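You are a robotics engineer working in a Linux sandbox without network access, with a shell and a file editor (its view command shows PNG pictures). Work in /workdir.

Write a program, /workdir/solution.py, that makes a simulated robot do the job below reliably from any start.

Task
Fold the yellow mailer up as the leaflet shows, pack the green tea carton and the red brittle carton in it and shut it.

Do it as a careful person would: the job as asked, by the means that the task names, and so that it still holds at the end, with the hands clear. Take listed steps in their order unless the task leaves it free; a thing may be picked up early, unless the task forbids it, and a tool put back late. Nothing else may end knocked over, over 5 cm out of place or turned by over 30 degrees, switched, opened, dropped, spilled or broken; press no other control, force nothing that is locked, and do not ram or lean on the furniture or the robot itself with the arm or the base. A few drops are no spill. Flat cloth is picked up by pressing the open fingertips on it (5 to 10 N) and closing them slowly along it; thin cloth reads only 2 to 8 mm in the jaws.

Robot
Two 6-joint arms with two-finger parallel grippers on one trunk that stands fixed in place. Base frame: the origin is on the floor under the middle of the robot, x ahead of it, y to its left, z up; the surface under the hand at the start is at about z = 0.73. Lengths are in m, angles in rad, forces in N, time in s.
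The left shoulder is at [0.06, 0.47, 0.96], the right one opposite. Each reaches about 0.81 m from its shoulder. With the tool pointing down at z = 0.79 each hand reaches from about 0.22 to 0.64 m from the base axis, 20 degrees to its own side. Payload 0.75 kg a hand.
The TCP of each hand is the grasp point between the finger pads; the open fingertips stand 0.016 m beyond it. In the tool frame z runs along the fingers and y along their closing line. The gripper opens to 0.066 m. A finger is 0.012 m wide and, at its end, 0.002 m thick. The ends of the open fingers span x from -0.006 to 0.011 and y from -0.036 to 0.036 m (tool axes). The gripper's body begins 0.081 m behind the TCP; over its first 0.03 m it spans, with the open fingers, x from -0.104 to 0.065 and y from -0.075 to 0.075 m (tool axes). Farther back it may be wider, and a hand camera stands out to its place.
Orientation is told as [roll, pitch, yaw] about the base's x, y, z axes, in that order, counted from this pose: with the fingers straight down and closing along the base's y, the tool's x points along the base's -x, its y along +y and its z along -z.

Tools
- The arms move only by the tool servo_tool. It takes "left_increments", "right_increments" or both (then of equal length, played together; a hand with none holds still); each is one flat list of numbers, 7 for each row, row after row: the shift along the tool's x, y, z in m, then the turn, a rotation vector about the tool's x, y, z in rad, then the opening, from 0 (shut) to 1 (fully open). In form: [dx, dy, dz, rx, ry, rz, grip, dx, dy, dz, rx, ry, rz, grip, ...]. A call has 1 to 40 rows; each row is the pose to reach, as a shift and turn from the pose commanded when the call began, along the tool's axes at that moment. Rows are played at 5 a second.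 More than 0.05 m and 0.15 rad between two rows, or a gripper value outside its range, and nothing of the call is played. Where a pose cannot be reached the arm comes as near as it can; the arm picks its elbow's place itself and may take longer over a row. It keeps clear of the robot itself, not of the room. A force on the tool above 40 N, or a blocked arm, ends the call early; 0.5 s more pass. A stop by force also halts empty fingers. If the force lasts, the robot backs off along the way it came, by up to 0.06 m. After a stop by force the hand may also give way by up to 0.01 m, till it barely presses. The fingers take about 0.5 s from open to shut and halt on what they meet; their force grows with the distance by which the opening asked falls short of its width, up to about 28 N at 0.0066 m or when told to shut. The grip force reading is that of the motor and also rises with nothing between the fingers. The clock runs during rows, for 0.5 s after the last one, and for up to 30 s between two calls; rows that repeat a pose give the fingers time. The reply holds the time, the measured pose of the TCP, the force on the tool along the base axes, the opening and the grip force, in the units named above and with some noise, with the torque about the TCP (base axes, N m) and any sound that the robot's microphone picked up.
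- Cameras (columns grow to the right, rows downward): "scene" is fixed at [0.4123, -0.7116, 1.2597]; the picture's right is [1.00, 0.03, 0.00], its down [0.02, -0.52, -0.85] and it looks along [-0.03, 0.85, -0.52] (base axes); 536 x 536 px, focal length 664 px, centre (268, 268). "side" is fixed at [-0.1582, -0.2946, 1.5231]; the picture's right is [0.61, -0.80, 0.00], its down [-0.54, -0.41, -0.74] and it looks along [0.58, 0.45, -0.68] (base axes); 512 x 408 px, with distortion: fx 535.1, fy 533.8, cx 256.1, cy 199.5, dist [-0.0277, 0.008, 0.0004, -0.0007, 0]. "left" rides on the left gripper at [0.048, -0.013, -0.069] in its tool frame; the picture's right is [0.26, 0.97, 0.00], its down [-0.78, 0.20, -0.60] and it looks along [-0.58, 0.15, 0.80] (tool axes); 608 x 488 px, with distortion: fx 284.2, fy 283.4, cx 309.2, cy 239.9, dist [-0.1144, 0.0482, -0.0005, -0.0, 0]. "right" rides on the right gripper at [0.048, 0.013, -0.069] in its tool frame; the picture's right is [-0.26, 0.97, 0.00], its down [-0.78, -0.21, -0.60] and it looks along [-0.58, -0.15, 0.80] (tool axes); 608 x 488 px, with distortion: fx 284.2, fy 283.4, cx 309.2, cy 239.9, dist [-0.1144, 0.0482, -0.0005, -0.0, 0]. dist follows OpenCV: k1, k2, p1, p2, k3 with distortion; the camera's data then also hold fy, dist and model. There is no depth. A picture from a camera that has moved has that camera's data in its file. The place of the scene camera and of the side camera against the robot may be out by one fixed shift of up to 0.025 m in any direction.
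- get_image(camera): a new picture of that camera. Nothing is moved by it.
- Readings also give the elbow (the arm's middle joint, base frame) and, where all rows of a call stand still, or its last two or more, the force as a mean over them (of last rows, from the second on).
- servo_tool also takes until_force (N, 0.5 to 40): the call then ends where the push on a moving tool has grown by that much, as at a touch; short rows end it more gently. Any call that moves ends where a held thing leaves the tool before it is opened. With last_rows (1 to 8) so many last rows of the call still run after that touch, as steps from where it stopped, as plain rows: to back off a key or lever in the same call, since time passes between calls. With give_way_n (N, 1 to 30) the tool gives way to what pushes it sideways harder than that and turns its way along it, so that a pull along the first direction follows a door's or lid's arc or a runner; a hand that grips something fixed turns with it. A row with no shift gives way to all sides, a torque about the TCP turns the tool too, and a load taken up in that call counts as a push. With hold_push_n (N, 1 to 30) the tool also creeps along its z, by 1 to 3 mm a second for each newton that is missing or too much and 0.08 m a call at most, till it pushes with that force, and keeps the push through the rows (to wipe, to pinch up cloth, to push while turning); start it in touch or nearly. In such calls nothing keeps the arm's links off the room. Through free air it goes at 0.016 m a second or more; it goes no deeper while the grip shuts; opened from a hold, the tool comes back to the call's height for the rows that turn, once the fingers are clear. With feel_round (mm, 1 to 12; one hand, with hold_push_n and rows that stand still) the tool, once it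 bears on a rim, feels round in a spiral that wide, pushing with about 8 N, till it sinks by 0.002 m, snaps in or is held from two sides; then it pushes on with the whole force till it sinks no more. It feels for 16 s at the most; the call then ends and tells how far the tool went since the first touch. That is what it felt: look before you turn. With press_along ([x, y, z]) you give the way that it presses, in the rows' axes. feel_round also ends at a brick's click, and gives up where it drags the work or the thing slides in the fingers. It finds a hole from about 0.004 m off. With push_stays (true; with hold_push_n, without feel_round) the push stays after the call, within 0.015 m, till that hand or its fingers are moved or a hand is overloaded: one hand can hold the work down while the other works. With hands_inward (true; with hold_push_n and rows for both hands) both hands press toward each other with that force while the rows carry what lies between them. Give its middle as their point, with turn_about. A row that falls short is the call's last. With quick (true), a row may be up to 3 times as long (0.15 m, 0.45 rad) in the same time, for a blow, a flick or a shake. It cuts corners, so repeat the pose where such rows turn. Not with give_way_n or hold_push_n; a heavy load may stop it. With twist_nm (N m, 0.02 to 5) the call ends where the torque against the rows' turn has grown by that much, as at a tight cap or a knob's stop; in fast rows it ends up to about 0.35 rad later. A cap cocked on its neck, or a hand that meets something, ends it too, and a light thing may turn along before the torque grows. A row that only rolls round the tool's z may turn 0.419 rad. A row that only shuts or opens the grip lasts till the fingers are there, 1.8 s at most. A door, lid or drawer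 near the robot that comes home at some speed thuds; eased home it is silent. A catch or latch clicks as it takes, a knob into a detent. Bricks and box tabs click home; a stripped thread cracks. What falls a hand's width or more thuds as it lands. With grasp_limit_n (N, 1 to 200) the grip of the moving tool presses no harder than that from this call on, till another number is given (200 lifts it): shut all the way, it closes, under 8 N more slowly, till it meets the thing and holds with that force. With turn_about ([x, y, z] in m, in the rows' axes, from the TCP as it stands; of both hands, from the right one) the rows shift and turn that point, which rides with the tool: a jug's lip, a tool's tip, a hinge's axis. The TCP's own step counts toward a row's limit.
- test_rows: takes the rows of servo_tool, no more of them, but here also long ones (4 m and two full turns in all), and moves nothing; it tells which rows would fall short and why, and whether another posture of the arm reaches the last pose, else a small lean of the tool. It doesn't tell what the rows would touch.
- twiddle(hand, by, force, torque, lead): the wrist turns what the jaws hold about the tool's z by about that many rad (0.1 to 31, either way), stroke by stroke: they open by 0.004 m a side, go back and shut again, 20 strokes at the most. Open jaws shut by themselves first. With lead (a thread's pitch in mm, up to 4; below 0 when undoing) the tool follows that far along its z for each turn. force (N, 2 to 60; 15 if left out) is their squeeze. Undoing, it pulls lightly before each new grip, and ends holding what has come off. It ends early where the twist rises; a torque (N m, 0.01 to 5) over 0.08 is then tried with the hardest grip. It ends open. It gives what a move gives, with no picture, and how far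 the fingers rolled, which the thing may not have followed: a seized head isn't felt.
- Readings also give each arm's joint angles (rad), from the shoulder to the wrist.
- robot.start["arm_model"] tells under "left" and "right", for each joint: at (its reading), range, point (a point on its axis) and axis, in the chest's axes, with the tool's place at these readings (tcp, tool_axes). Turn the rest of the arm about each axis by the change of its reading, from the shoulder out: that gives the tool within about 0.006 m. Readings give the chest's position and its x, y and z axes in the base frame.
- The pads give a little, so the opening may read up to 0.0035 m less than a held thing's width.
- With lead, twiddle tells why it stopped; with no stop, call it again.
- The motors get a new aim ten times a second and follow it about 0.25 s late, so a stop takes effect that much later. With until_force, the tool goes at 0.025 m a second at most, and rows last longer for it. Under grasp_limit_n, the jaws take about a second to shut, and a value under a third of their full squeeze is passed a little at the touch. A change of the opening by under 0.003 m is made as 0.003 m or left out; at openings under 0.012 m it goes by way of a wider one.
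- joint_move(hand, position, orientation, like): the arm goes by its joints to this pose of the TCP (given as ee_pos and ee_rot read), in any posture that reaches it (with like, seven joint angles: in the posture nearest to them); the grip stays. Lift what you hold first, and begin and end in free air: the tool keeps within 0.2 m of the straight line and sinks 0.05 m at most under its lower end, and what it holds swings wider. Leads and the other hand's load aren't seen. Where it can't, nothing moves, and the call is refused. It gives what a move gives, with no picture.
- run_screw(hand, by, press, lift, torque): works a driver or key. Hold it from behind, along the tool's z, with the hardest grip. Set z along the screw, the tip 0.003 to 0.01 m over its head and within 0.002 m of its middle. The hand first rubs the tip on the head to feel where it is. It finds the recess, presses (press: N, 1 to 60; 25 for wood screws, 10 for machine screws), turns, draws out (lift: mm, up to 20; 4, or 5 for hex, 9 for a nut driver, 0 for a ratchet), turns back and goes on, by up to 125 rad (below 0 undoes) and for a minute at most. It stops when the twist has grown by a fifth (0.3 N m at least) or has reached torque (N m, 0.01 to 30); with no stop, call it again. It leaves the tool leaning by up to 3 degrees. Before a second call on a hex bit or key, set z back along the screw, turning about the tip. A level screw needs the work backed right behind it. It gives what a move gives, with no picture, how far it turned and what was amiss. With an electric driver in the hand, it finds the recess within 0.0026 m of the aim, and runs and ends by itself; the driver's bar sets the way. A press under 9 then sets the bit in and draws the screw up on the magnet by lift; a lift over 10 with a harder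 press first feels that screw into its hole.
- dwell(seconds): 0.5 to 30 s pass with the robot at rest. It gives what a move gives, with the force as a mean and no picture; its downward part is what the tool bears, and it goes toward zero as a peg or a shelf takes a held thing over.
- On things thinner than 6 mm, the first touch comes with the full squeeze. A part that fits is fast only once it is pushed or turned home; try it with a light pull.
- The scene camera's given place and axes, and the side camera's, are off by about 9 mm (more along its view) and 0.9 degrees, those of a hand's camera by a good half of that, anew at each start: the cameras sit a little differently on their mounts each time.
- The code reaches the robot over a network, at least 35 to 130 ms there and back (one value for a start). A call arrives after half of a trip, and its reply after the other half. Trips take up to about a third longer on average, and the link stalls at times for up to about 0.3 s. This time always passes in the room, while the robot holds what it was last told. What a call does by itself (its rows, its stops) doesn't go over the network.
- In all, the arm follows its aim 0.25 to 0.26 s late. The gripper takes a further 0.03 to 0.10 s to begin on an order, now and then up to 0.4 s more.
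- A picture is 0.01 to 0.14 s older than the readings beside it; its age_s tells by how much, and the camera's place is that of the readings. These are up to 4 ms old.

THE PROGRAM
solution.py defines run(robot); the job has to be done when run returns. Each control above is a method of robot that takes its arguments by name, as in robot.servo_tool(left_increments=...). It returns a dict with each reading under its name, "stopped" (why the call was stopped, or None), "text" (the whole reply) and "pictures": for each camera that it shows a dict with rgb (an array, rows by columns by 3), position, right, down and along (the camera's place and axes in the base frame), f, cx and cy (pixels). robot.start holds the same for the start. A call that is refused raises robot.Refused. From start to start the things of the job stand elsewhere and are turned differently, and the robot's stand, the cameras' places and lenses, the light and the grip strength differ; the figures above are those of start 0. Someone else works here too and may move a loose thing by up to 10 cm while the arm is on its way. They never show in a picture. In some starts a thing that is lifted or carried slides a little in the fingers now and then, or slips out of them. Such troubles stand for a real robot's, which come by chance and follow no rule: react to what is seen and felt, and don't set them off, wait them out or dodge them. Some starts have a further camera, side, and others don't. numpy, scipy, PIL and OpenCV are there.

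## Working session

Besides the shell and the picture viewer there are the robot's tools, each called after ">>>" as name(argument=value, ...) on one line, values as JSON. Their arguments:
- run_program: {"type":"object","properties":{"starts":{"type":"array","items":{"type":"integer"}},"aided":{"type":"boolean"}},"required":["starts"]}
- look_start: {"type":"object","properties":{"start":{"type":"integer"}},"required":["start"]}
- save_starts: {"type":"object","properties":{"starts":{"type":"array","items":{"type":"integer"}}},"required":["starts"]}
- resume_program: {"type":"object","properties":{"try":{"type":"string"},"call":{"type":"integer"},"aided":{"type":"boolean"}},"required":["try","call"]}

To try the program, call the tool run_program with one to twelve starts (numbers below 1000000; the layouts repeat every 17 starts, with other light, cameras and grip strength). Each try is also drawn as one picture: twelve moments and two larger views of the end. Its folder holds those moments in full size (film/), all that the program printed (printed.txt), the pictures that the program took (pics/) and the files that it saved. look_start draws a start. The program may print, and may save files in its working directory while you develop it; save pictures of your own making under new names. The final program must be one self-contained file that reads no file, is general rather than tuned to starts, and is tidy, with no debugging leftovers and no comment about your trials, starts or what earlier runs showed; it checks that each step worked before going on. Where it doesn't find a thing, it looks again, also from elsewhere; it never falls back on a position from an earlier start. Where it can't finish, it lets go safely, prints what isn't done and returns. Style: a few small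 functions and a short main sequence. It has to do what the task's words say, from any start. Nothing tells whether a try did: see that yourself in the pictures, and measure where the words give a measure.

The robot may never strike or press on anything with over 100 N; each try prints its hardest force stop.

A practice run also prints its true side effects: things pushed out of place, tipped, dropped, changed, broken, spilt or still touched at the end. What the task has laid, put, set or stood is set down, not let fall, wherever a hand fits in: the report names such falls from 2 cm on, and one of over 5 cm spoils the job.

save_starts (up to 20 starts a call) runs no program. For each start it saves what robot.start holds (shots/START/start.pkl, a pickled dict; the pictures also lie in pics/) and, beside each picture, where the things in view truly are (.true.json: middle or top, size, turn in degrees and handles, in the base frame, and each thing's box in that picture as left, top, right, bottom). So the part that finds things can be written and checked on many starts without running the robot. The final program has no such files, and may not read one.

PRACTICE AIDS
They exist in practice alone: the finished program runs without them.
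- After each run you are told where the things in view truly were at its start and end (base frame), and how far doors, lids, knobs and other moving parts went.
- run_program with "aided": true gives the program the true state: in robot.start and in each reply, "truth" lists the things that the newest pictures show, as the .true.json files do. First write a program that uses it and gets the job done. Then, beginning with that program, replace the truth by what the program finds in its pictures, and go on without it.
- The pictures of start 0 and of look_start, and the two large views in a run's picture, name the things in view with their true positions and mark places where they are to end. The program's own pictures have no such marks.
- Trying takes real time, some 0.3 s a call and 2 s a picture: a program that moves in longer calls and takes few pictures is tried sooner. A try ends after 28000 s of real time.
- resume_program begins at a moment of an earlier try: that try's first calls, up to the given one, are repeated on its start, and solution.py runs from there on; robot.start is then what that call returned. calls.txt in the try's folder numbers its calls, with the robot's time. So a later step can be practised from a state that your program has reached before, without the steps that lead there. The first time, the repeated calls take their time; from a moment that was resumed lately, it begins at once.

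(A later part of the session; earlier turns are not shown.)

```bash
cd /workdir && cat p/f_fold.py p/g_pack.py
```

```text
# ---------------------------------------------------------------- folding: the front and back walls

FOLDING_PLACE = on_table(0.377, 0.12, 0)


def pry_wing(cell, force, angle=48):
    """Bends the flat left wing up by pushing on its cut edge with one fingertip, along the wing."""
    out, edge = np.array([0., 1., 0.]), np.array([187., 138., 0.])

    def at(tip, push=(0, 0, 0), step=5, lean=4):
        return key('left', cell.place, tip, -90, lean, 180, 1, 1, push, step)

    def arc(degrees, share=1., beyond=1, step=5):
        along = out * np.cos(np.radians(degrees)) + UP * np.sin(np.radians(degrees))
        return at(edge - out * 56 + along * (56 + beyond), -along * force * share, step, np.interp(degrees, (0, 50), (4, 12)))
    cell.move(left=[at(edge + out * 12 + UP * 70, step=None)])
    survey(cell, 'left')
    way = [at(edge + out * 12 + UP * 4, step=20), at(edge + out * 5, step=3), at(edge + out, -out * 2 - UP, 2), at(edge + out, -out * force - UP)]
    cell.move(left=way + [arc(degrees) for degrees in range(0, angle + 1, 4)]); say(cell, 'pried', 'left')
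    cell.move(left=[arc(angle, 0.5), arc(angle, 0), arc(angle, 0, 30, 15)])
    survey(cell, 'left', 'left lid wing')


def swing_lid(cell, angle=100):
    """Gets a finger under the bent wing and swings the lid up, with the back wall."""
    def at(wall, y, lean, z=0., lid=None, step=14):
        angles = {'back wall': wall, 'lid': min(10, wall / 4) if lid is None else lid}
        frame = cell.place @ pose(swung('lid', (160, y, z), angles) / 1000) @ about((0, -1, 0), min(1.2 * wall, 78))
        return key('left', frame, (0, 0, 0), -95, lean, 180, 1, 1, step=step)
    cell.move(left=[at(0, 175, 55, 50, step=None)])
    survey(cell, 'left')
    way = [at(0, 152, 55, 3), at(0, 104, 55, 2.5, step=8), at(10, 92, 62, step=8), at(22, 76, 74), at(38, 60, 86)]
    cell.move(left=way + [at(wall, 60, 88) for wall in np.linspace(38, angle, 8)[1:]] + [at(angle, 60, 88)] * 20); say(cell, 'swung', 'left')
    way = [at(wall, 60, 88, -10, 0, 25) for wall in np.linspace(angle, angle / 2, 4)]
    cell.move(left=way + [at(angle / 2, 175, 88, -15, 0, step=30)])
    survey(cell, 'left', 'back wall', 'left lid wing')


def lift_lid(cell):
    """Lifts the lid off the table, so that there is room for the blank farther out and a way to take hold of it."""
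    if cell.angles['back wall'] > 38:
        return
    far = apply(cell.place, EDGES.points)[:, 0].max()
    bring(cell, on_table(np.clip(far - 0.29, 0.31, 0.33), 0.12, 0))
    if cell.angles['left lid wing'] < 8:
        cell.move(right=press(cell, 'right', 180, 115, -60, 38, 90)); say(cell, 'hold', 'right')
        for force in (10, 12, 14):
            if cell.angles['left lid wing'] < 8:
                pry_wing(cell, force)
        check(cell.angles['left lid wing'] >= 8, 'the wing does not come off the table')
        cell.move(right=away(cell, 'right', 60))
    cell.move(right=press(cell, 'right', -30, 62, -80, 45, -90)); say(cell, 'hold', 'right')
    swing_lid(cell)
    check(cell.angles['back wall'] > 38, 'the lid has not come up')
    cell.move(right=away(cell, 'right', 120))


def crease_front_wall(cell, tilt=45, twist=25):
    """Holds the flat front wall down and lifts the rest by the left wing, so that the wall's crease takes a set.

    The wing, which was bent to get under the lid, is bent back meanwhile.
    """
    def at(tilt, wing, grip=0., y=100, step=14):
        frames = panel_frames(about((0, -1, 0), tilt, (*PANELS['front wall'].hinge, 0)), {**cell.angles, 'left lid wing': wing})
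        return key('left', cell.place @ frames['left lid wing'], (178, y, BOARD / 2), -97, 90, 180, grip, step=step)
    now = cell.angles['left lid wing']
    cell.move(right=press(cell, 'right', -84, 60, -88, 45, -90, force=20))
    way = [beside(cell, 'left'), at(0, now, 1, 165, None), at(0, now, 1, step=20)] + [at(0, now, grip) for grip in (0.6, 0.3, 0, 0, 0)]
    way += [at(part * tilt, now * (1 - part)) for part in np.linspace(0, 1, 8)[1:]] + [at(tilt, -twist / 2)] + [at(tilt, -twist)] * 8
    cell.move(left=way); say(cell, 'tilted', 'left')
    way = [at(part * tilt, 0, step=22) for part in np.linspace(1, 0, 5)] + [at(0, 0, grip) for grip in (0.4, 0.8, 0.8)]
    cell.move(left=way + [at(0, 0, 0.8, 165, 25), beside(cell, 'left')])
    cell.move(right=away(cell, 'right'))
    cell.angles.update({'left lid wing': 0, 'front wall': 13})


def push_front_wall(cell, angle):
    """Gets a finger under the front wall and folds it far over, so that it springs back to upright."""
    slope = np.array([np.sin(np.radians(16.5)), 0, -np.cos(np.radians(16.5))])

    def at(wall, shift=(0, 0, 0), force=0., step=12):
        hinge, along = np.array([-56.5, -15, 1]), np.array([-np.cos(np.radians(wall)), 0, np.sin(np.radians(wall))])
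        tip = hinge + along * 64.5 + np.interp(wall, (50, 74), (9, 17)) * (slope if wall < 74 else -along) + shift
        frame = cell.place @ pose(tip / 1000) @ about((-1, 0, 0), np.interp(wall, (60, 110), (0, 15)))
        return key('left', frame, (0, 0, 0), 0, 12, 180, 1, 1, -along * force, step)
    now = min(74, cell.angles['front wall'])
    way = [at(now, (-14, 0, 30), step=20), at(now, (-12, 0, 0)), at(now, step=4)]
    way += [at(wall, force=np.interp(wall, (40, 60), (3, 0)), step=7) for wall in np.linspace(now, 74, 9)]
    cell.move(left=way + [at(wall) for wall in np.linspace(74, angle, 7)[1:]] + [at(angle)] * 25); say(cell, 'over', 'left')
    cell.move(left=[at(wall, step=20) for wall in np.linspace(angle, 74, 5)] + [at(74, (-5, 0, 55), step=25)])
    cell.angles.update({'front wall': 86, 'left front ear': -15, 'right front ear': -15})
    survey(cell, 'left', 'front wall')


def raise_front_wall(cell):
    bring(cell, on_table(0.388, 0.12, 0))
    if cell.angles['front wall'] < 7:
        crease_front_wall(cell)
    cell.move(left=[key('left', cell.place, (-120, 25, 100), 0, 4, 180, 1, 1, step=None)])
    survey(cell, 'left', 'front wall', 'left lid wing')
    check(cell.angles['front wall'] >= 7, 'the front wall does not come off the table')
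    cell.move(right=press(cell, 'right', 28, 75, -95, 47, -90)); say(cell, 'hold', 'right')
    push_front_wall(cell, 156)
    if 7 < cell.angles['front wall'] < 84.5:
        push_front_wall(cell, 161)
    check(cell.angles['front wall'] > 81, 'the front wall does not stand')
    cell.move(right=away(cell, 'right', 120))


def raise_back_wall(cell, angle=156):
    """Folds the back wall far over from behind, so that it springs back to nearly upright."""
    def at(wall, clear=2., y=68, step=14):
        tip = swung('back wall', (np.interp(wall, (90, 130), (144, 112)), y, -clear), {'back wall': wall})
        toward, lean = np.interp(wall, (60, 100), (-100, -117)), np.interp(wall, (100, 160), (82, 48))
        return key('left', cell.place, tip, toward, lean, -108, step=step)
    bring(cell, FOLDING_PLACE, 0.01)
    now = cell.angles['back wall']
    cell.move(right=press(cell, 'right', 5, 170, -90, 45, -90, 1)); say(cell, 'hold', 'right')
    way = [beside(cell, 'left', -140), at(now + 10, 30, 200, None), at(now, 18, 170, 30), at(now, 14, step=20)]
    cell.move(left=way + [at(wall) for wall in np.linspace(now, angle, 12)] + [at(angle)] * 25); say(cell, 'over', 'left')
    cell.move(left=[at(wall, step=22) for wall in np.linspace(angle, angle / 2, 6)] + [at(angle / 2, 12, 180, 30), beside(cell, 'left')])
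    survey(cell, 'left', 'back wall')
    check(cell.angles['back wall'] > 68, 'the back wall does not stand')
    cell.move(right=away(cell, 'right'))


# ---------------------------------------------------------------- folding: the sides

def push_ear(cell, side, end):
    """Folds an ear far in, so that it springs back to square."""
    wall, ear = end + ' wall', f'left {end} ear'
    sign, height, lean, spin, swerve, angle = (1, 12, 53, 180, 14, 155) if end == 'back' else (-1, 22, 54, -110, 5, 158)

    def at(turn, z=0., step=10, shift=(0, 0, 0)):
        tip = swung(ear, (sign * (56.5 + height), 132, z), {wall: cell.angles[wall], ear: turn})
        return key(side, cell.place, tip + shift, -90 + sign * np.interp(turn, (60, 150), (0, swerve)), lean, spin, step=step)
    now = cell.angles[f'{side} {end} ear']
    way = [at(now, -18, None, (0, 60, 70)), at(now, -18, 30, (0, 25, 0)), at(now, -18, 15)]
    way += [at(turn, np.interp(turn, (0, 90, 150), (-6, -1, -4))) for turn in np.linspace(now, angle, 11)[1:]]
    cell.move(**{side: way + way[-1:] * 20}); say(cell, 'ear over', side)
    cell.move(**{side: [at(turn, -3, 18) for turn in np.linspace(angle, angle / 2, 5)] + [at(angle / 2, -3, 35, (0, 90, 60))]})
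    cell.angles[f'{side} {end} ear'] = 88


def fold_ears(cell, side):
    for _ in range(3):
        open_ears = [end for end in ('back', 'front') if cell.angles[f'{side} {end} ear'] < 68]
        if not open_ears:
            return
        for end in open_ears:
            push_ear(cell, side, end)
        survey(cell, side, f'{side} back ear', f'{side} front ear')
    raise Trouble(f'the {side} ears do not stay in')


def on_inner_wall(outer, roll, reach, z=0.):
    """A place on the inner wall, with the outer wall raised and the inner wall rolled by these angles."""
    angles = {'left outer wall': outer, 'left wall top': roll / 2, 'left inner wall': roll / 2}
    return swung('left inner wall', (0, 165 + reach, z), angles)


def raise_side(cell, side):
    """The hand on the front wall tips the blank onto a finger of the other, which then raises the side."""
    other, sign = OTHER[side], SIDES[side]

    def at(tip, step=14):
        return key(side, cell.place, tip + np.array([-12, 0, 0]), -90, 50, 180, 1, 1, step=step)

    def holding(degrees, aside, force=0):
        held = pinch_front_wall(cell, other, force=force)
        change = pose((0, -sign * aside / 1000, degrees / 1000)) @ about((sign, 0, 0), degrees, (0, -sign * 93, 0))
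        return held._replace(pose=cell.place @ change @ inv(cell.place) @ held.pose, step=0.007)
    cell.move(**{other: [holding(0, 0), holding(6, 0), holding(6, 40)], side: [at((0, 208, 70), None)]})
    cell.move(**{side: [at((0, 208, 4)), at((0, 192, 4), 10)]}); say(cell, 'lifted', side)
    cell.move(**{other: [holding(6, 0), holding(0, 0), holding(0, 0, 12)]}); say(cell, 'down', side)
    way = [at(on_inner_wall(outer, np.interp(outer, (0, 90), (10, 30)), 24)) for outer in np.linspace(0, 90, 10)]
    cell.move(**{side: way + [at(on_inner_wall(92, 45, 22))] * 15}); say(cell, 'up', side)
    rest = on_inner_wall(45, 15, 22, -12)
    cell.move(**{side: [at(on_inner_wall(70, 30, 22), 20), at(rest, 20), at(rest + (0, 75, 25), 25)]})
    cell.angles.update({f'{side} outer wall': 48, f'{side} wall top': 7, f'{side} inner wall': 3})
    survey(cell, side, f'{side} outer wall')
    check(cell.angles[f'{side} outer wall'] > 30, f'the {side} side has not come up')


def pinch_back_wall(cell, wall, back=0., grip=0., force=0., **more):
    frame = cell.place @ about((0, -1, 0), wall - 90, (56.5, 0, BOARD / 2))
    return backed(key('right', frame, (56.5, 74, 49), -90, 68, -90, grip, push=-UP * force, **more), back)


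def hold_back_wall(cell):
    """The right hand pinches the back wall past its flat ear and holds it upright."""
    cell.move(right=leave_front_wall(cell, 'right') + [beside(cell, 'right', -90)])
    survey(cell, 'right', 'back wall')
    now = cell.angles['back wall']
    way = [pinch_back_wall(cell, now, 85, 0.8, step=None), pinch_back_wall(cell, now, 0, 0.8, step=20)]
    way += [pinch_back_wall(cell, now, 0, grip) for grip in (0.4, 0, 0, 0)]
    cell.move(right=way + [pinch_back_wall(cell, wall) for wall in np.linspace(now, 87, 4)] + [pinch_back_wall(cell, 87, force=12)]); say(cell, 'back held', 'right')
    check(pinched(cell, 'right'), 'the back wall is not in the fingers')
    cell.angles['back wall'] = 87


def leave_back_wall(cell):
    return [pinch_back_wall(cell, 86, 0, grip) for grip in (0, 0.3, 0.7, 0.7)] + [pinch_back_wall(cell, 86, 85, 0.7, step=25)]


def over_side(cell, side, y, z, grip=1., spin=180, **more):
    """A key from above with the inner fingertip at a place across the middle of a side."""
    frame = cell.place @ pose(np.array([2, SIDES[side] * y, z]) / 1000) @ about((0, -1, 0), 26)
    return key(side, frame, (0, 0, 0), -90, 0, spin, grip, -1, **{'step': 9, **more})


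def roll_side(cell, side):
    """Rolls the raised side over the ears with one finger, backs it with the other and works its tabs into the slots."""
    def astride(grip, z=12, **more):
        return over_side(cell, side, 95 - max(66 * grip, 5), z, grip, **more)
    way = [over_side(cell, side, y, z, step=step) for y, z, step in ((205, 130, None), (215, 55, 25), (150, 68, 14), (100, 82, 12), (78, 88, 9))]
    for turn in np.linspace(50, 158, 12):
        _, y, z = on_inner_wall(90, turn, np.interp(turn, (50, 90, 140, 158), (32, 50, 54, 61)), -1)
        way.append(over_side(cell, side, y, z, min(1, (np.interp(turn, (95, 125), (120, 97)) - y) / 66)))
    cell.clicks = 0
    cell.move(**{side: way + [astride(grip) for grip in (0.42, 0.35, 0.28)]})
    for squeeze in (4, 8):
        if cell.clicks < 2:
            cell.move(options=FIRM, **{side: [astride(grip) for grip in (0.2, 0.1, 0, 0, 0)]}); say(cell, 'squeeze', side)
            cell.move(options={'grasp_limit_n': squeeze}, **{side: [astride(0)] * 3})
            cell.move(**{side: [astride(0, push=-UP * force) for force in (8, 14, 20, 20, 10, 0)]}); say(cell, 'slid', side)
    cell.move(options=FIRM, **{side: [astride(grip) for grip in (0.25, 0.4, 0.4)] + [astride(0.4, 85, step=20)]}); say(cell, 'out', side)
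    cell.angles.update({f'{side} {name}': 90 for name in ('outer wall', 'wall top', 'inner wall', 'front ear', 'back ear')})


def seat_side(cell, side):
    """Presses the top of a rolled side down level, which sends the tabs home."""
    def at(z, **more):
        return over_side(cell, side, 87, z, 0, -90, **more)
    cell.move(**{side: [at(85), at(72), at(67, step=4)] + [at(67, push=-UP * 22)] * 4 + [at(67), at(125, step=20)]}); say(cell, 'seated', side)


def fold_side(cell, side):
    other = OTHER[side]
    hold_box(cell, other, FOLDING_PLACE, 0.014)
    if cell.angles[f'{side} outer wall'] < 30:
        fold_ears(cell, side)
        raise_side(cell, side)
    if side == 'left':
        hold_back_wall(cell)
    roll_side(cell, side)
    cell.move(**{other: (leave_back_wall(cell) if side == 'left' else leave_front_wall(cell, other)) + [beside(cell, other)]})
    seat_side(cell, side)
    cell.move(**{side: [beside(cell, side)]})
    survey(cell, other, f'{side} outer wall')
    check(cell.clicks and cell.angles[f'{side} outer wall'] > 78, f'the {side} tabs have not clicked home')


# ---------------------------------------------------------------- packing

HAND = np.array([(x, y, 16 - height) for x, half, height in ((28, 75, 97), (-28, 75, 97), (65, 25, 85), (-112, 22, 115), (-112, 22, 155))
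                 for y in (half, -half)]) / 1000
PARKING = {'right': on_table(0.56, -0.135, 0), 'left': on_table(0.42, 0.5, 0)}
LOOKOUTS = {'right': ((0.42, -0.15), (0.3, -0.08), (0.52, -0.05)), 'left': ((0.4, 0.45), (0.3, 0.5), (0.5, 0.3))}
HALF_TURN = about((0, 0, 1), 180)
PACKING_PLACE = on_table(0.355, 0.06, 0)


def room_for(hand):
    """How far the hand's body stays from the robot's own front and from the things to the right."""
    points = apply(hand.pose, HAND)
    above = np.maximum(points[:, 2] - TABLE - 0.1, 0) * 2
    return min(np.min(points[:, 0] - 0.16), np.min(0.64 - points[:, 0]), np.min(points[:, 1] + 0.25 + above), 0.05)


def locate(cell, carton):
    """Where a carton lies on the table; the hand goes looking for it where no camera shows it."""
    side = carton.side
    for spot in (None, *LOOKOUTS[side]):
        if spot:
            cell.move(**{side: [key(side, pose((*spot, TABLE)), (0, 0, 170), -10, 20, 180, 1, step=None)]})
        place = find_carton([cell.view(camera) for camera in (side, *cell.fixed)], carton)
        if place is not None:
            return place
    raise Trouble(f'the {carton.name} is not in sight')


def hold_on(carton, place, height=0., grip=0., **more):
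    """A key with the fingers across the carton, leaning along it."""
    return key(carton.side, place, (0, 0, 7 + height), 0, 14 if carton.side == 'right' else 0, -90, grip, **more)


def best_grasp(cell, carton, place, targets):
    """Chooses how the hand is turned on the carton, and which way round to put it down."""
    arm = cell.arms[carton.side]
    for tilts in ((0,), (9, -9), (16, -16)):
        found = []
        for end, tilt, target in product((np.eye(4), HALF_TURN), tilts, targets):
            turn = end @ about((1, 0, 0), tilt, (0, 0, 7))
            keys = [hold_on(carton, place @ turn, 100, step=None), hold_on(carton, place @ turn, -5, step=40),
                    hold_on(carton, target, 80, step=40), hold_on(carton, target, step=40)]
            with suppress(Trouble):
                found.append((room_for(keys[1]) - len(arm.route(keys)) * 1e-4, turn, target))
        if found:
            return max(found, key=lambda option: option[0])[1:]
    raise Trouble(f'the {carton.name} is out of reach')


def pick_up(cell, carton, targets):
    """Grasps a carton on the table. Gives the frame of the grasp and the target that suits it."""
    side, place, opened = carton.side, locate(cell, carton), (carton.size[1] + 0.017) / OPENING
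    for _ in range(4):
        turn, target = best_grasp(cell, carton, place, targets)
        cell.move(**{side: [hold_on(carton, place @ turn, 100, 1, step=None), hold_on(carton, place @ turn, 70, 1, step=25)]})
        seen = find_carton([cell.view(side)], carton)
        seen = locate(cell, carton) if seen is None else seen
        seen = seen if seen[:3, 0] @ place[:3, 0] > 0 else seen @ HALF_TURN
        change, place = np.abs(gap(seen, place)), seen
        if change[:2].max() < 0.02 and change[5] < 0.15:
            break
    place = place @ turn
    cell.move(**{side: [hold_on(carton, place, 25, opened, step=20), hold_on(carton, place, 0, opened, step=8)]})
    cell.move(options=GENTLE, **{side: [hold_on(carton, place)] * 7}); say(cell, 'gripped', side); sayc(cell, carton, place)
    check(holds(cell, carton), f'the {carton.name} is not in the fingers')
    return place, target


def holds(cell, carton):
    arm = cell.arms[carton.side]
    return arm.grip < 0.3 and abs(arm.width - carton.size[1] + 0.001) < 0.005


def carry(cell, carton, place, target, over=()):
    """Carries the held carton to the target, low or by way of some places; sets it down and lets go."""
    side, opened = carton.side, (carton.size[1] + 0.007) / OPENING
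    way = [hold_on(carton, place, 15, step=10)] + [hold_on(carton, pose(spot, target[:3, :3]), step=25) for spot in over]
    cell.move(True, **{side: way + [hold_on(carton, target, 15, step=20)]})
    check(holds(cell, carton), f'the {carton.name} has slipped out')
    cell.move(True, **{side: [hold_on(carton, target, 6, step=8), hold_on(carton, target, step=4, push=-UP * 2)]}); say(cell, 'set', side)
    out = hold_on(carton, pose(over[-1], target[:3, :3]) if len(over) else target, 30 if len(over) else 100, opened, step=25)
    cell.move(options=FIRM, **{side: [hold_on(carton, target, 0, opened)] * 3 + [hold_on(carton, target, 20, opened, step=10), out]}); sayc(cell, carton, target)


def in_the_way(carton, place):
    corners = carton_corners(carton, place)
    if carton.side == 'left':
        return corners[:, 1].min() < 0.39
    return corners[:, 0].min() < 0.49 or corners[:, 1].max() > -0.08


def park(cell, carton):
    """Puts a carton aside if it lies where the blank or the hands will pass."""
    if in_the_way(carton, locate(cell, carton)):
        spot = PARKING[carton.side]
        carry(cell, carton, *pick_up(cell, carton, [spot, spot @ HALF_TURN]))
        check(not in_the_way(carton, locate(cell, carton)), f'the {carton.name} is still in the way')


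def fetch_red(cell):
    """Lays the red carton ready beside the box, while the right hand can still get past the lid."""
    cell.move(right=[aloft(cell, 'right')])
    carry(cell, RED, *pick_up(cell, RED, [on_table(0.335, -0.115, 90)]))


def in_box(cell, carton, level):
    """Where the carton lies in the box, in the box's frame, as its hand sees it from above; None if it is not there."""
    spot = cell.place @ pose((-0.018, 0, 0.115), exp((0, 0, np.pi / 2)))
    arm = cell.arms[carton.side]
    spot = max((spot, spot @ HALF_TURN), key=lambda frame: np.sum(hold_on(carton, frame).pose * arm.where()))
    cell.move(**{carton.side: [hold_on(carton, spot, grip=1, step=25)]})
    place = find_carton([cell.view(carton.side)], carton, level)
    cell.move(**{carton.side: [shifted(cell, carton.side, (0, SIDES[carton.side] * 160, 0))]})
    if place is not None and np.all(np.abs((inv(cell.place) @ place)[:2, 3]) < (0.055, 0.085)):
        return inv(cell.place) @ place


def pack(cell, carton, level):
    slide_box(cell, PACKING_PLACE, 0.015)
    spot, sign = cell.place @ pose((-0.007, 0, level), exp((0, 0, np.pi / 2))), SIDES[carton.side]
    over = apply(cell.place, [(-0.02, sign * 0.175, 0.015), (-0.02, sign * 0.175, 0.085), (-0.018, 0, 0.085)])
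    carry(cell, carton, *pick_up(cell, carton, [spot] if carton.side == 'right' else [spot, spot @ HALF_TURN]), over)
    place = in_box(cell, carton, level); note('in box', place is not None and (I(place[:3, 3] * 1000), round(heading(place))))
    cell.move(left=[beside(cell, 'left')])
    survey(cell, 'left')
```

```bash
cd /workdir && cat p/dev.py && cat rep.py | head -220 && cat lg mkp; cat /tmp/f.sh
```

```text
# ---- development helpers
import pickle, time, os
np.set_printoptions(precision=3, suppress=True, linewidth=200)
CELL = []
class Spy:
    "counts calls and logs pictures"
    def __init__(s, robot, n=0): s.r = robot; s.start = robot.start; s.Refused = robot.Refused; s.n = n; s.known = {}; s.pics = []; s.note(robot.start); s.t0 = time.time()
    def note(s, r):
        s.fresh = [t['name'] for t in r.get('truth', [])]
        for t in r.get('truth', []): s.known[t['name']] = t
    def __getattr__(s, k):
        def f(**kw):
            r = getattr(s.r, k)(**kw); s.n += 1; s.note(r)
            if k == 'servo_tool' and CELL and 'dump' not in dir(type(s.r)):
                pickle.dump((s.n, r['t'], r['stopped'], {h: dict(goal=a.goal, lead=a.lead, push=a.push, command=a.command, offsets=a.offsets, moved=h + '_increments' in kw, **{q: r[h + '_' + q] for q in ('joint angles', 'ee_pos', 'ee_rot', 'contact_force', 'moment', 'width')}) for h, a in CELL[0].arms.items()}), open('track.pkl', 'ab'))
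            if k == 'get_image': s.pics = (s.pics + [(kw['camera'], r['pictures'][kw['camera']])])[-4:]
            extra = [l for l in r['text'].split('\n') if l and not l.startswith(('t:', 'left_', 'right_', 'chest', 'left joints', 'right joints'))]
            if extra and k != 'get_image': print('TEXT', s.n, extra)
            return r
        return f
def I(v): return ','.join(str(round(x)) for x in v)
def short(n): return ''.join(w[0] for w in n.split()).upper() if ' ' in n else n
def use_truth(cell, place=True):
    K = cell.robot.known; m = K['yellow mailer']
    if place: cell.place = on_table(*m['centre'][:2], m['yaw'] + 90)
    for n in CREASES:
        if 'yellow mailer ' + n in K: cell.angles[n] = K['yellow mailer ' + n]['now']
SAID = {}
def say(cell, label='', side=None):
    K = cell.robot.known; m = K.get('yellow mailer'); s = ''
    if side:
        a = cell.arms[side]; t = [.003, 0, .016]; p = apply(inv(cell.place) @ a.where(), t)*1000
        s = f"err {I(p - apply(inv(cell.place) @ a.forward(a.goal), t)*1000)} w{a.width*1000:.0f} F {I(cell.reply[side+'_contact_force'])}"
    ang = ' '.join(f"{short(n)}{'' if 'yellow mailer '+n in cell.robot.fresh else '?'} {K['yellow mailer '+n]['now']:.{int(abs(K['yellow mailer '+n]['now']) < 10)}f}" for n in CREASES if 'yellow mailer '+n in K and abs(K['yellow mailer '+n]['now'] - SAID.get(n, 0)) > 1.9 and not SAID.update({n: K['yellow mailer '+n]['now']}))
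    print(cell.robot.n, f"t{cell.reply['t']:.0f}", label, s, m and f"| {I(np.array(m['centre'][:2])*1000)} {m['yaw']+90:.0f}{' tilt %.0f' % m['tilt'] if m['tilt'] > .5 else ''} |", ang, flush=True)
def keep(cell, name):
    if 'dump' in dir(type(cell.robot.r)): return
    d = {k: v for k, v in cell.__dict__.items() if k not in ('robot', 'arms')}
    pickle.dump((d, {h: a.__dict__ for h, a in cell.arms.items()}, cell.robot.n, cell.robot.known), open(name + '.state', 'wb')); print('STATE', name, 'at call', cell.robot.n)
def back(robot, path):
    d, arms, n, known = pickle.load(open(path, 'rb')); cell = Cell.__new__(Cell); cell.__dict__.update(d); cell.arms = {}
    for h in arms: cell.arms[h] = Arm.__new__(Arm); cell.arms[h].__dict__.update(arms[h])
    cell.robot = Spy(robot, n); cell.robot.known = {**known, **cell.robot.known}
    return cell


def from_old(robot, path, n):
    d = pickle.load(open(path, 'rb')); st = pickle.load(open(f'/workdir/shots/{n}/start.pkl', 'rb'))
    class R: start = st
    cell = Cell(R); cell.robot = Spy(robot, d['n']); cell.reply = d['last']; cell.robot.note(d['last'])
    for h, a in cell.arms.items():
        a.read(d['last']); a.offsets = d['off'][h]; a.mount = d['mount'][h]; a.command = d['cmd'][h]; a.goal = a.solve(a.command, a.joints)[0] + a.offsets; a.grip = d['grip'][h]
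    cell.place = d['M']; return cell
def peek(cell, *cams, label='peek'):
    for c in cams: cell.robot.get_image(camera=c)
    say(cell, label)
def logged(cell, views, loose, found):
    K = cell.robot.known; m = K.get('yellow mailer'); T = {n: K['yellow mailer '+n]['now'] for n in CREASES if 'yellow mailer '+n in K}
    pics = [(c, {**p, 'rgb': cv2.imencode('.png', p['rgb'])[1]}) for c, p in cell.robot.pics[-len(views):]]
    pickle.dump(dict(pics=pics, frames=[v.frame for v in views], doubts=[v.doubt[[0, 3]] for v in views], place=cell.place, angles=cell.angles, loose=loose, truth=T, m=m, found=tuple(found[:5])), open('/tmp/survey.pkl' if 'dump' in dir(type(cell.robot.r)) else f'survey{cell.robot.n:03d}.pkl', 'wb'))
    ang = ' '.join(f"{short(n)} {a:.0f}" + (f"({T[n]:.0f})" if n in T and abs(T[n]-a) > 2.5 else '') for n, a in found.angles.items() if abs(T.get(n, a) - a) > 3.5 or abs(a - cell.angles[n]) > 3.5)
    p = np.r_[found.place[:2, 3]*1000, heading(found.place)]
    print(cell.robot.n, f'  SEE {found.score:.0f} {found.share:.2f}', I(p), 'moved', I(p - np.r_[cell.place[:2, 3]*1000, heading(cell.place)]), m and f"vs {I(p - np.r_[np.array(m['centre'][:2])*1000, m['yaw']+90])}", ang, flush=True)
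def quiet():
    import sys
    if 'sim' not in sys.modules: sys.stdout = open('log.txt', 'w', buffering=1)
def margin(cell, side, keys):
    "smallest joint margin along the keys, or None"
    arm = cell.arms[side]
    try: rows = arm.route([keys[0]._replace(step=None)] + keys[1:]); n = len(arm.route([keys[0]._replace(step=None)]))
    except Trouble: return None
    J = np.array([r[0] for r in rows[n-1:]]); m = np.minimum(J - arm.limits[0], arm.limits[1] - J).min(0)
    return f'{m.min():.2f}j{m.argmin()}'
def sayc(cell, carton, place):
    t = cell.robot.known.get(carton.name)
    print('    ', carton.name[:3], I(place[:3, 3]*1000), round(heading(place)), t and f"true {I(np.array(t['centre'])*1000)} {t['yaw']:.0f} tilt {t['tilt']:.0f}")
def contacts():
    import mujoco
    m, d = r.m, r.d; f = np.zeros(6); out = {}
    for i, (a, b) in enumerate(d.contact.geom):
        mujoco.mj_contactForce(m, d, i, f); k = m.geom(a).name + '/' + m.geom(b).name
        o = out.setdefault(k, [0, 0]); o[0] += f[0]; o[1] = o[1] + f[0]*apply(inv(cell.place), d.contact.pos[i])*1000
    print('   C', '; '.join(f"{'/'.join(short(n) if n in PANELS else n[:12] for n in k.split('/'))} {v[0]:.1f} @{I(v[1]/v[0])}" for k, v in out.items() if v[0] > .3 and not k.endswith('carton')))
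def ghost(cell, side, k):
    "worst force that joint friction can feign at a pose, and joints"
    arm = cell.arms[side]
    try: q = arm.posture(k.pose)
    except Trouble: return 'X'
    A = np.linalg.inv(arm.chain(q)[1].T)[:3] * STIFFNESS * PLAY
    return f"{max(np.linalg.norm(A @ s) for s in product((1, -1), repeat=6)):.0f}N[{I(q*57.3)}]"
def dry(cell, step, *args):
    "plans a step without moving: smallest joint margin, least elbow bend and wrist bend of each arm"
    import copy
    c = copy.copy(cell); c.arms = copy.deepcopy(cell.arms); c.angles = dict(cell.angles); J = {s: [] for s in SIDES}
    def move(carrying=False, options=None, **keys):
        for side, way in keys.items():
            for k in way:
                rows = c.arms[side].route([k]); c.arms[side].increments(rows)
                J[side] += [r[0] for r in (rows if k.step else rows[-1:])]
    c.move = move; g = globals(); old = g['say'], g['survey']; g['say'] = g['survey'] = lambda *a, **k: None
    try: step(c, *args)
    except Trouble as e: return 'X' + str(e)[4]
    finally: g['say'], g['survey'] = old
    out = []; dry.J = J
    for s, q in J.items():
        if q: q = np.array(q); m = np.minimum(q - c.arms[s].limits[0], c.arms[s].limits[1] - q).min(0); G = max(np.linalg.norm(np.array(list(product((1, -1), repeat=6))) @ (np.linalg.inv(c.arms[s].chain(j)[1].T)[:3] * STIFFNESS * PLAY).T, axis=1).max() for j in q[::3]); out.append(f'{s[0]}{m.min()*57.3:.0f}j{m.argmin()} {G:.0f}N')
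    return ' '.join(out)
def note(*a): print('    ', *a, flush=True)
"replica harness: python3 rep.py experiment.py 'code'"
import sim, sys, glob
for f in sorted(glob.glob('/workdir/p/[a-w]_*.py')) + ['/workdir/p/dev.py', sys.argv[1]]: exec(compile(open(f).read(), f, 'exec'))
def new(n=9, **k):
    global r, cell
    r = sim.Robot(n, **k); cell = Cell(Spy(r)); use_truth(cell); return cell
def save(name): pickle.dump((r.dump(), {h: a.__dict__ for h, a in cell.arms.items()}, {k: v for k, v in cell.__dict__.items() if k not in ('robot', 'arms')}), open(f'/workdir/v/{name}.rep', 'wb'))
def load(name, **k):
    new(place=(.38, .12, 0), **k); x, arms, d = pickle.load(open(f'/workdir/v/{name}.rep', 'rb')); r.load(x); cell.__dict__.update(d); cell.robot.note(r.start)
    for h in arms: cell.arms[h].__dict__.update(arms[h])
    return cell
def put(name, x, y, yaw, z=0):
    r.d.joint(name).qpos[:] = [x, y, .74+z, np.cos(np.radians(yaw/2)), 0, 0, np.sin(np.radians(yaw/2))]; r.d.joint(name).qvel[:] = 0
def parked(): put('red brittle carton', .56, -.13, 0); put('green tea carton', .4, .56, 0)
def setup(place=(.367, .09, 0), latch=(), k={}, packed=False, **ang):
    new(place=place, **k); r.d.joint('base').qpos[:] = r.m.qpos0[:7]; r.d.qvel[:] = 0; r.d.qpos[r.ci] = 0; r.rest[:] = 0; parked(); full = {short(n): n for n in CREASES}
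    for h in latch:
        for n, a in (('outer wall', 90), ('wall top', 90), ('inner wall', 90), ('front ear', 90), ('back ear', 90)): ang.setdefault(short(h + ' ' + n), a)
        r.d.eq_active[r.m.equality(h + ' tab').id] = 1
    for k, a in ang.items():
        i = r.names.index(full[k]); r.d.qpos[r.ci[i]] = np.radians(a); r.rest[:, i] = np.radians(a)
    if packed: put('green tea carton', place[0] - .005, place[1], 90, .003); put('red brittle carton', place[0] - .005, place[1], 90, .021)
    r.step(.5); cell.robot.note(r.reply()); use_truth(cell); r.hits = {}
sheet = dict(n=250)
def hits(every=False):
    H = {}
    for k, v in r.hits.items():
        k = '/'.join(short(n) if n in PANELS else n.replace('left ', 'l.').replace('right ', 'r.').replace('finger-1', 'f').replace('finger1', 'f') for n in k.split('/')); H[k] = max(H.get(k, -99), v)
    if H: print("   HITS", ' '.join(f'{k} {v:.0f}' if v >= 0 else f'{k} ~{-v:.0f}mm' for k, v in H.items()))
    r.hits = {}
try: exec(sys.argv[2])
finally:
    if r.frames: r.sheet(**sheet)
    else: cv2.imwrite('/workdir/v/s.png', np.zeros((8, 8, 3), 'u1'))
    hits()
#!/bin/bash
# lg run [from-step]
awk -v a="${2:-0}" -v b="${3:-99}" '/^## /{on=($2>=a && $2<=b)} on' runs/$1/log.txt | grep -v '^STATE\|misfit' | sed -E 's/ (L|R)(FE|BE|WT|IW) -?[0-9]+\((8[0-9]|9[0-9])\)//g; s/; the commanded pose is now the measured one//' | cut -c1-200
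#!/bin/bash
cd /workdir; cat p/[a-w]_*.py p/dev.py "$@" > solution.py; python3 -m py_compile solution.py; date
sed -E 's/ (L|R)(FE|BE|WT|IW) -?[0-9]+\((8[0-9]|9[0-9])\)//g' $1 | cut -c1-330 | head -${2:-28}; grep HITS $1 | tail -1 | cut -c1-400; echo
```

```bash
cd /workdir && sed -n '/^def tuck_wings/,/^def behind_box/p' runs/048_start17/solution.py; ./lg 048_start17 11 14; ./lg 048_start22 11 13 | head -50
```

```text
def tuck_wings(cell, angle=94, low=46):
    """Pinches both wings, turns them in at once, so that the box feels no net twist, and takes them down into the box."""
    def both(keys, options=None):
        cell.move(options=options, **{side: [pinch_wing(cell, side, *one) for one in keys] for side in SIDES})
    if wings_are_in(cell):
        return
    if lid_slope(cell) < 15:
        slide_box(cell, SHUTTING_PLACE, 0.008)
    slope, high, ways = lid_slope(cell), min(lid_slope(cell), 8), {}
    for side, wing in zip(SIDES, WINGS):
        now = cell.angles[wing]
        opened = np.interp(now, (30, 80), (0.8, 0.35))
        way = [(now, slope, opened, 55, None), (now, slope, opened)] + [(now, slope, part * opened) for part in (0.6, 0.25, 0, 0, 0)]
        ways[side] = [aloft(cell, side)] + [pinch_wing(cell, side, *one) for one in way]
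    cell.move(options=FIRM, **ways); say(cell, 'pinched', 'left')
    check(all(0.0008 < arm.width < 0.007 for arm in cell.arms.values()), 'the wings are not in the fingers')
    cell.move(**{side: [pinch_wing(cell, side, turn, high) for turn in np.linspace(cell.angles[wing], 68, 11)] for side, wing in zip(SIDES, WINGS)}); say(cell, 'twist', 'left')
    both([(68, high)] * 2 + [(turn, high) for turn in np.linspace(68, angle, 7)], GENTLE); say(cell, 'cocked', 'left'); say(cell, 'cocked', 'right')
    both([(angle, lowered) for lowered in np.linspace(high, low, 11)[1:]] + [(angle, low)] * 10); say(cell, 'low', 'left')
    both([(88, low, 0.15), (84, low, 0.3), (84, low, 0.3), (84, low - 8, 0.3), (84, low - 8, 0.3, 36)], FIRM); say(cell, 'wings free', 'left')
    cell.move(**{side: [shifted(cell, side, (0, SIDES[side] * 110, 40))] for side in SIDES})
    cell.angles = {**with_lid(cell, 32), **dict.fromkeys(WINGS, 87)}
    survey(cell, 'right', 'lid', *WINGS)
    check(wings_are_in(cell), 'the wings are not inside')


def behind_box(cell, x=0., y=0., **more):
## 11 fold the tuck flap
267 t505 pinch err -1,0,1 w2 F -1,-1,2 | 366,61 3 | 
273   SEE 217 0.76 366,32,2 moved 2,6,2 vs 0,-3,1
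275 t518 pinched err -1,-1,-1 w2 F -4,4,2 | 366,34 2 | BW 90
276 t523 twist err -2,0,1 w2 F -5,2,5 | 369,35 2 | lid 1.2 TF 113 LLW -6.1
277 t529 tuck free err -2,1,1 w40 F 6,-2,-5 | 369,35 2 | TF 59
282   SEE 192 0.77 371,32,2 moved 5,1,0 vs 2,-3,0 TF 59 LLW -3
## 12 tuck the wings in
283 t543 pinched err -4,1,-3 w2 F -4,2,2 | 368,35 2 | LLW -3.2
284 t548 twist err -3,1,-2 w2 F -4,7,0 | 368,35 3 | LLW 66 RLW 68
285 t550 cocked err 1,8,-3 w5 F -2,10,0 | 375,34 3 | LLW 85 RLW 88
285 t550 cocked err 4,-6,3 w5 F -2,-8,2 | 375,34 3 | 
286 t554 low err 4,5,1 w7 F -1,8,5 | 380,36 4 tilt 1 | LLW 88
287 t557 wings free err -2,1,3 w20 F 2,-5,-6 | 377,36 3 | LLW 68 RLW 50
292   SEE 133 0.74 378,33,3 moved 7,0,1 vs 1,-3,0 lid 17 LLW 65 RLW 49
Trouble: the wings are not inside.
292 t558 TROUBLE  | 377,36 3 | lid 17 LLW 66
304   SEE 322 0.80 378,33,3 moved 0,1,0 vs 1,-3,0 LLW 57
305 t586 pinched err 0,2,0 w2 F -2,5,1 | 379,36 3 | LLW 56
306 t588 twist err -4,1,0 w2 F -2,6,1 | 375,36 2 | lid 8.3 LLW 67 RLW 66
307 t591 cocked err 1,4,1 w6 F -2,6,2 | 382,37 3 tilt 1 | LLW 90 RLW 86
307 t591 cocked err 3,-7,2 w5 F -4,-11,2 | 382,37 3 tilt 1 | 
308 t596 low err 3,5,0 w5 F -1,10,4 | 387,37 3 tilt 2 | lid 44 TF 57 RLW 88
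309 t598 wings free err 1,1,3 w20 F 3,-6,-5 | 383,37 4 | lid 19 LLW 79 RLW 79
314   SEE 144 0.76 384,35,4 moved 6,1,1 vs 1,-2,0 lid 19 LLW 78 RLW 78
Trouble: the wings are not inside.
314 t599 TROUBLE  | 383,37 4 | 
326   SEE 325 0.80 384,34,4 moved 0,0,0 vs 1,-3,0
327 t626 pinched err -1,1,-1 w3 F -1,3,1 | 381,39 6 tilt 1 | 
328 t629 twist err -5,1,-3 w2 F 0,-4,-5 | 374,38 5 tilt 1 | lid 6.1 LLW 66 RLW 68
329 t631 cocked err 2,8,-2 w6 F -4,9,2 | 382,41 5 tilt 1 | lid 8.2 LLW 87 RLW 86
329 t631 cocked err 2,-5,3 w5 F -4,-10,1 | 382,41 5 tilt 1 | 
330 t636 low err 4,7,-1 w7 F -1,9,3 | 386,40 6 tilt 1 | lid 43 RLW 88
331 t638 wings free err -1,1,3 w20 F 3,-6,-6 | 384,39 6 | lid 29 RLW 86
336   SEE 116 0.72 385,36,7 moved 0,2,2 vs 1,-3,1
## 13 tuck the flap in
338 t652 backed err -1,0,0 w0 F 9,-4,-4 | 383,39 6 | 
339 t657 bent err 4,-1,7 w45 F 4,8,0 | 383,38 6 | lid 36 TF 120
TEXT 340 ['stopped in row 6 (right hand): the held thing left the tool']
341 t660 in err 3,-2,4 w40 F -5,-9,8 | 383,38 6 | lid 56 TF 123 RLW 88
342 t661 in err 5,-2,5 w41 F -1,0,6 | 383,38 6 | lid 64 TF 122
348   SEE 117 0.69 384,36,7 moved 0,0,0 vs 2,-2,1 TF 93(106) LLW 85(88)
## 14 press the lid shut
349 t677 pressed err -2,-1,-1 w0 F 0,0,6 | 380,36 6 | lid 88 TF 91 LLW 89
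355   SEE 251 0.79 380,34,6 moved -4,-2,0 vs 0,-2,0 FW 89 LLW 85(89)
DONE
357 t683 peek  | 380,36 6 | 
## 11 fold the tuck flap
343 t672 pinch err -2,2,-1 w2 F 0,1,3 | 361,60 2 | 
349   SEE 214 0.75 364,27,0 moved 0,1,0 vs 0,2,0
351 t685 pinched err -3,-3,-1 w2 F -4,3,3 | 364,26 0 | 
352 t690 twist err -3,-2,1 w2 F -4,1,6 | 366,26 0 | BW 90 lid 1.0 TF 114 LLW -8.1
353 t696 tuck free err -2,-1,0 w40 F 5,-3,-4 | 365,27 0 | TF 61
358   SEE 151 0.77 365,28,0 moved 1,1,0 vs 0,1,0 TF 63 LLW -5
## 12 tuck the wings in
359 t710 pinched err -3,1,-3 w2 F 2,0,2 | 363,27 0 | LLW -5.6 RLW 2.1
360 t715 twist err -3,1,-2 w2 F -3,6,0 | 364,26 1 | LLW 66 RLW 68
361 t718 cocked err 0,8,-3 w5 F -4,8,1 | 369,25 2 | TF 57 LLW 85 RLW 89
361 t718 cocked err 3,-6,3 w5 F -3,-9,1 | 369,25 2 | 
362 t722 low err 5,5,1 w6 F -2,7,5 | 375,26 2 tilt 2 | LLW 88
363 t725 wings free err 1,0,2 w20 F 2,-5,-6 | 371,27 3 | LLW 68 RLW 50
368   SEE 131 0.77 372,29,3 moved 7,2,3 vs 1,2,0 lid 16(1) TF 56 LLW 65 RLW 50
Trouble: the wings are not inside.
368 t726 TROUBLE  | 371,27 3 | LLW 66
380   SEE 300 0.80 372,28,3 moved 1,-1,0 vs 1,1,0 LLW 58
381 t756 pinched err 0,0,1 w2 F -2,1,1 | 374,25 2 | lid 16 LLW 58
382 t759 twist err -1,0,1 w2 F -2,5,1 | 371,26 2 | lid 8.5 LLW 69 RLW 66
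383 t761 cocked err 2,5,1 w5 F -3,7,2 | 378,27 2 | LLW 89 RLW 86
383 t761 cocked err 3,-7,2 w5 F -5,-10,1 | 378,27 2 | 
384 t766 low err 6,5,0 w5 F 0,6,4 | 384,27 2 tilt 2 | lid 44 RLW 88
385 t768 wings free err 2,3,1 w20 F 2,-3,-5 | 380,27 3 | lid 21 LLW 80 RLW 80
390   SEE 156 0.79 381,29,4 moved 9,1,1 vs 1,2,1 lid 21 LLW 79 RLW 79
Trouble: the wings are not inside.
390 t770 TROUBLE  | 380,27 3 | 
402   SEE 359 0.82 382,28,4 moved 1,-1,0 vs 2,1,1
403 t798 pinched err 1,0,0 w3 F -2,3,1 | 380,27 4 tilt 1 | 
404 t801 twist err -5,-1,0 w2 F 3,-8,-4 | 372,26 4 | lid 6.4 LLW 67 RLW 67
405 t804 cocked err 2,6,-2 w5 F -4,9,1 | 379,28 3 | lid 8.6 TF 54 LLW 88 RLW 86
405 t804 cocked err 1,-6,3 w5 F -3,-8,2 | 379,28 3 | 
406 t808 low err 6,6,0 w6 F -1,8,4 | 386,28 4 tilt 1 | lid 44 RLW 88
407 t810 wings free err 2,0,1 w20 F 3,-4,-5 | 384,26 4 | LLW 71 RLW 50
412   SEE 117 0.75 384,28,5 moved 3,0,1 vs 0,2,1 lid 17(44) LLW 69 RLW 50
Trouble: the wings are not inside.
412 t812 TROUBLE  | 384,26 4 | 
424   SEE 315 0.78 385,28,5 moved 1,-1,0 vs 1,2,1 LLW 59
425 t840 pinched err 0,1,0 w2 F -4,4,0 | 386,25 4 | lid 16 LLW 58
426 t843 twist err -2,0,0 w2 F -3,6,0 | 384,25 4 | lid 8.4 LLW 68 RLW 67
427 t846 cocked err 1,6,-1 w5 F -5,10,1 | 389,26 4 | LLW 87 RLW 87
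427 t846 cocked err 1,-7,1 w5 F -4,-9,0 | 389,26 4 | 
428 t850 low err 4,5,1 w5 F -2,7,4 | 397,27 5 tilt 3 | lid 43
429 t853 wings free err 1,1,-1 w20 F 3,-4,-6 | 394,26 6 | LLW 80 RLW 80
434   SEE 158 0.79 395,29,6 moved 10,2,1 vs 1,3,0 lid 20(43) LLW 80 RLW 79
Trouble: the wings are not inside.
434 t854 TROUBLE  | 394,26 6 | 
NOT DONE tuck the wings in
```

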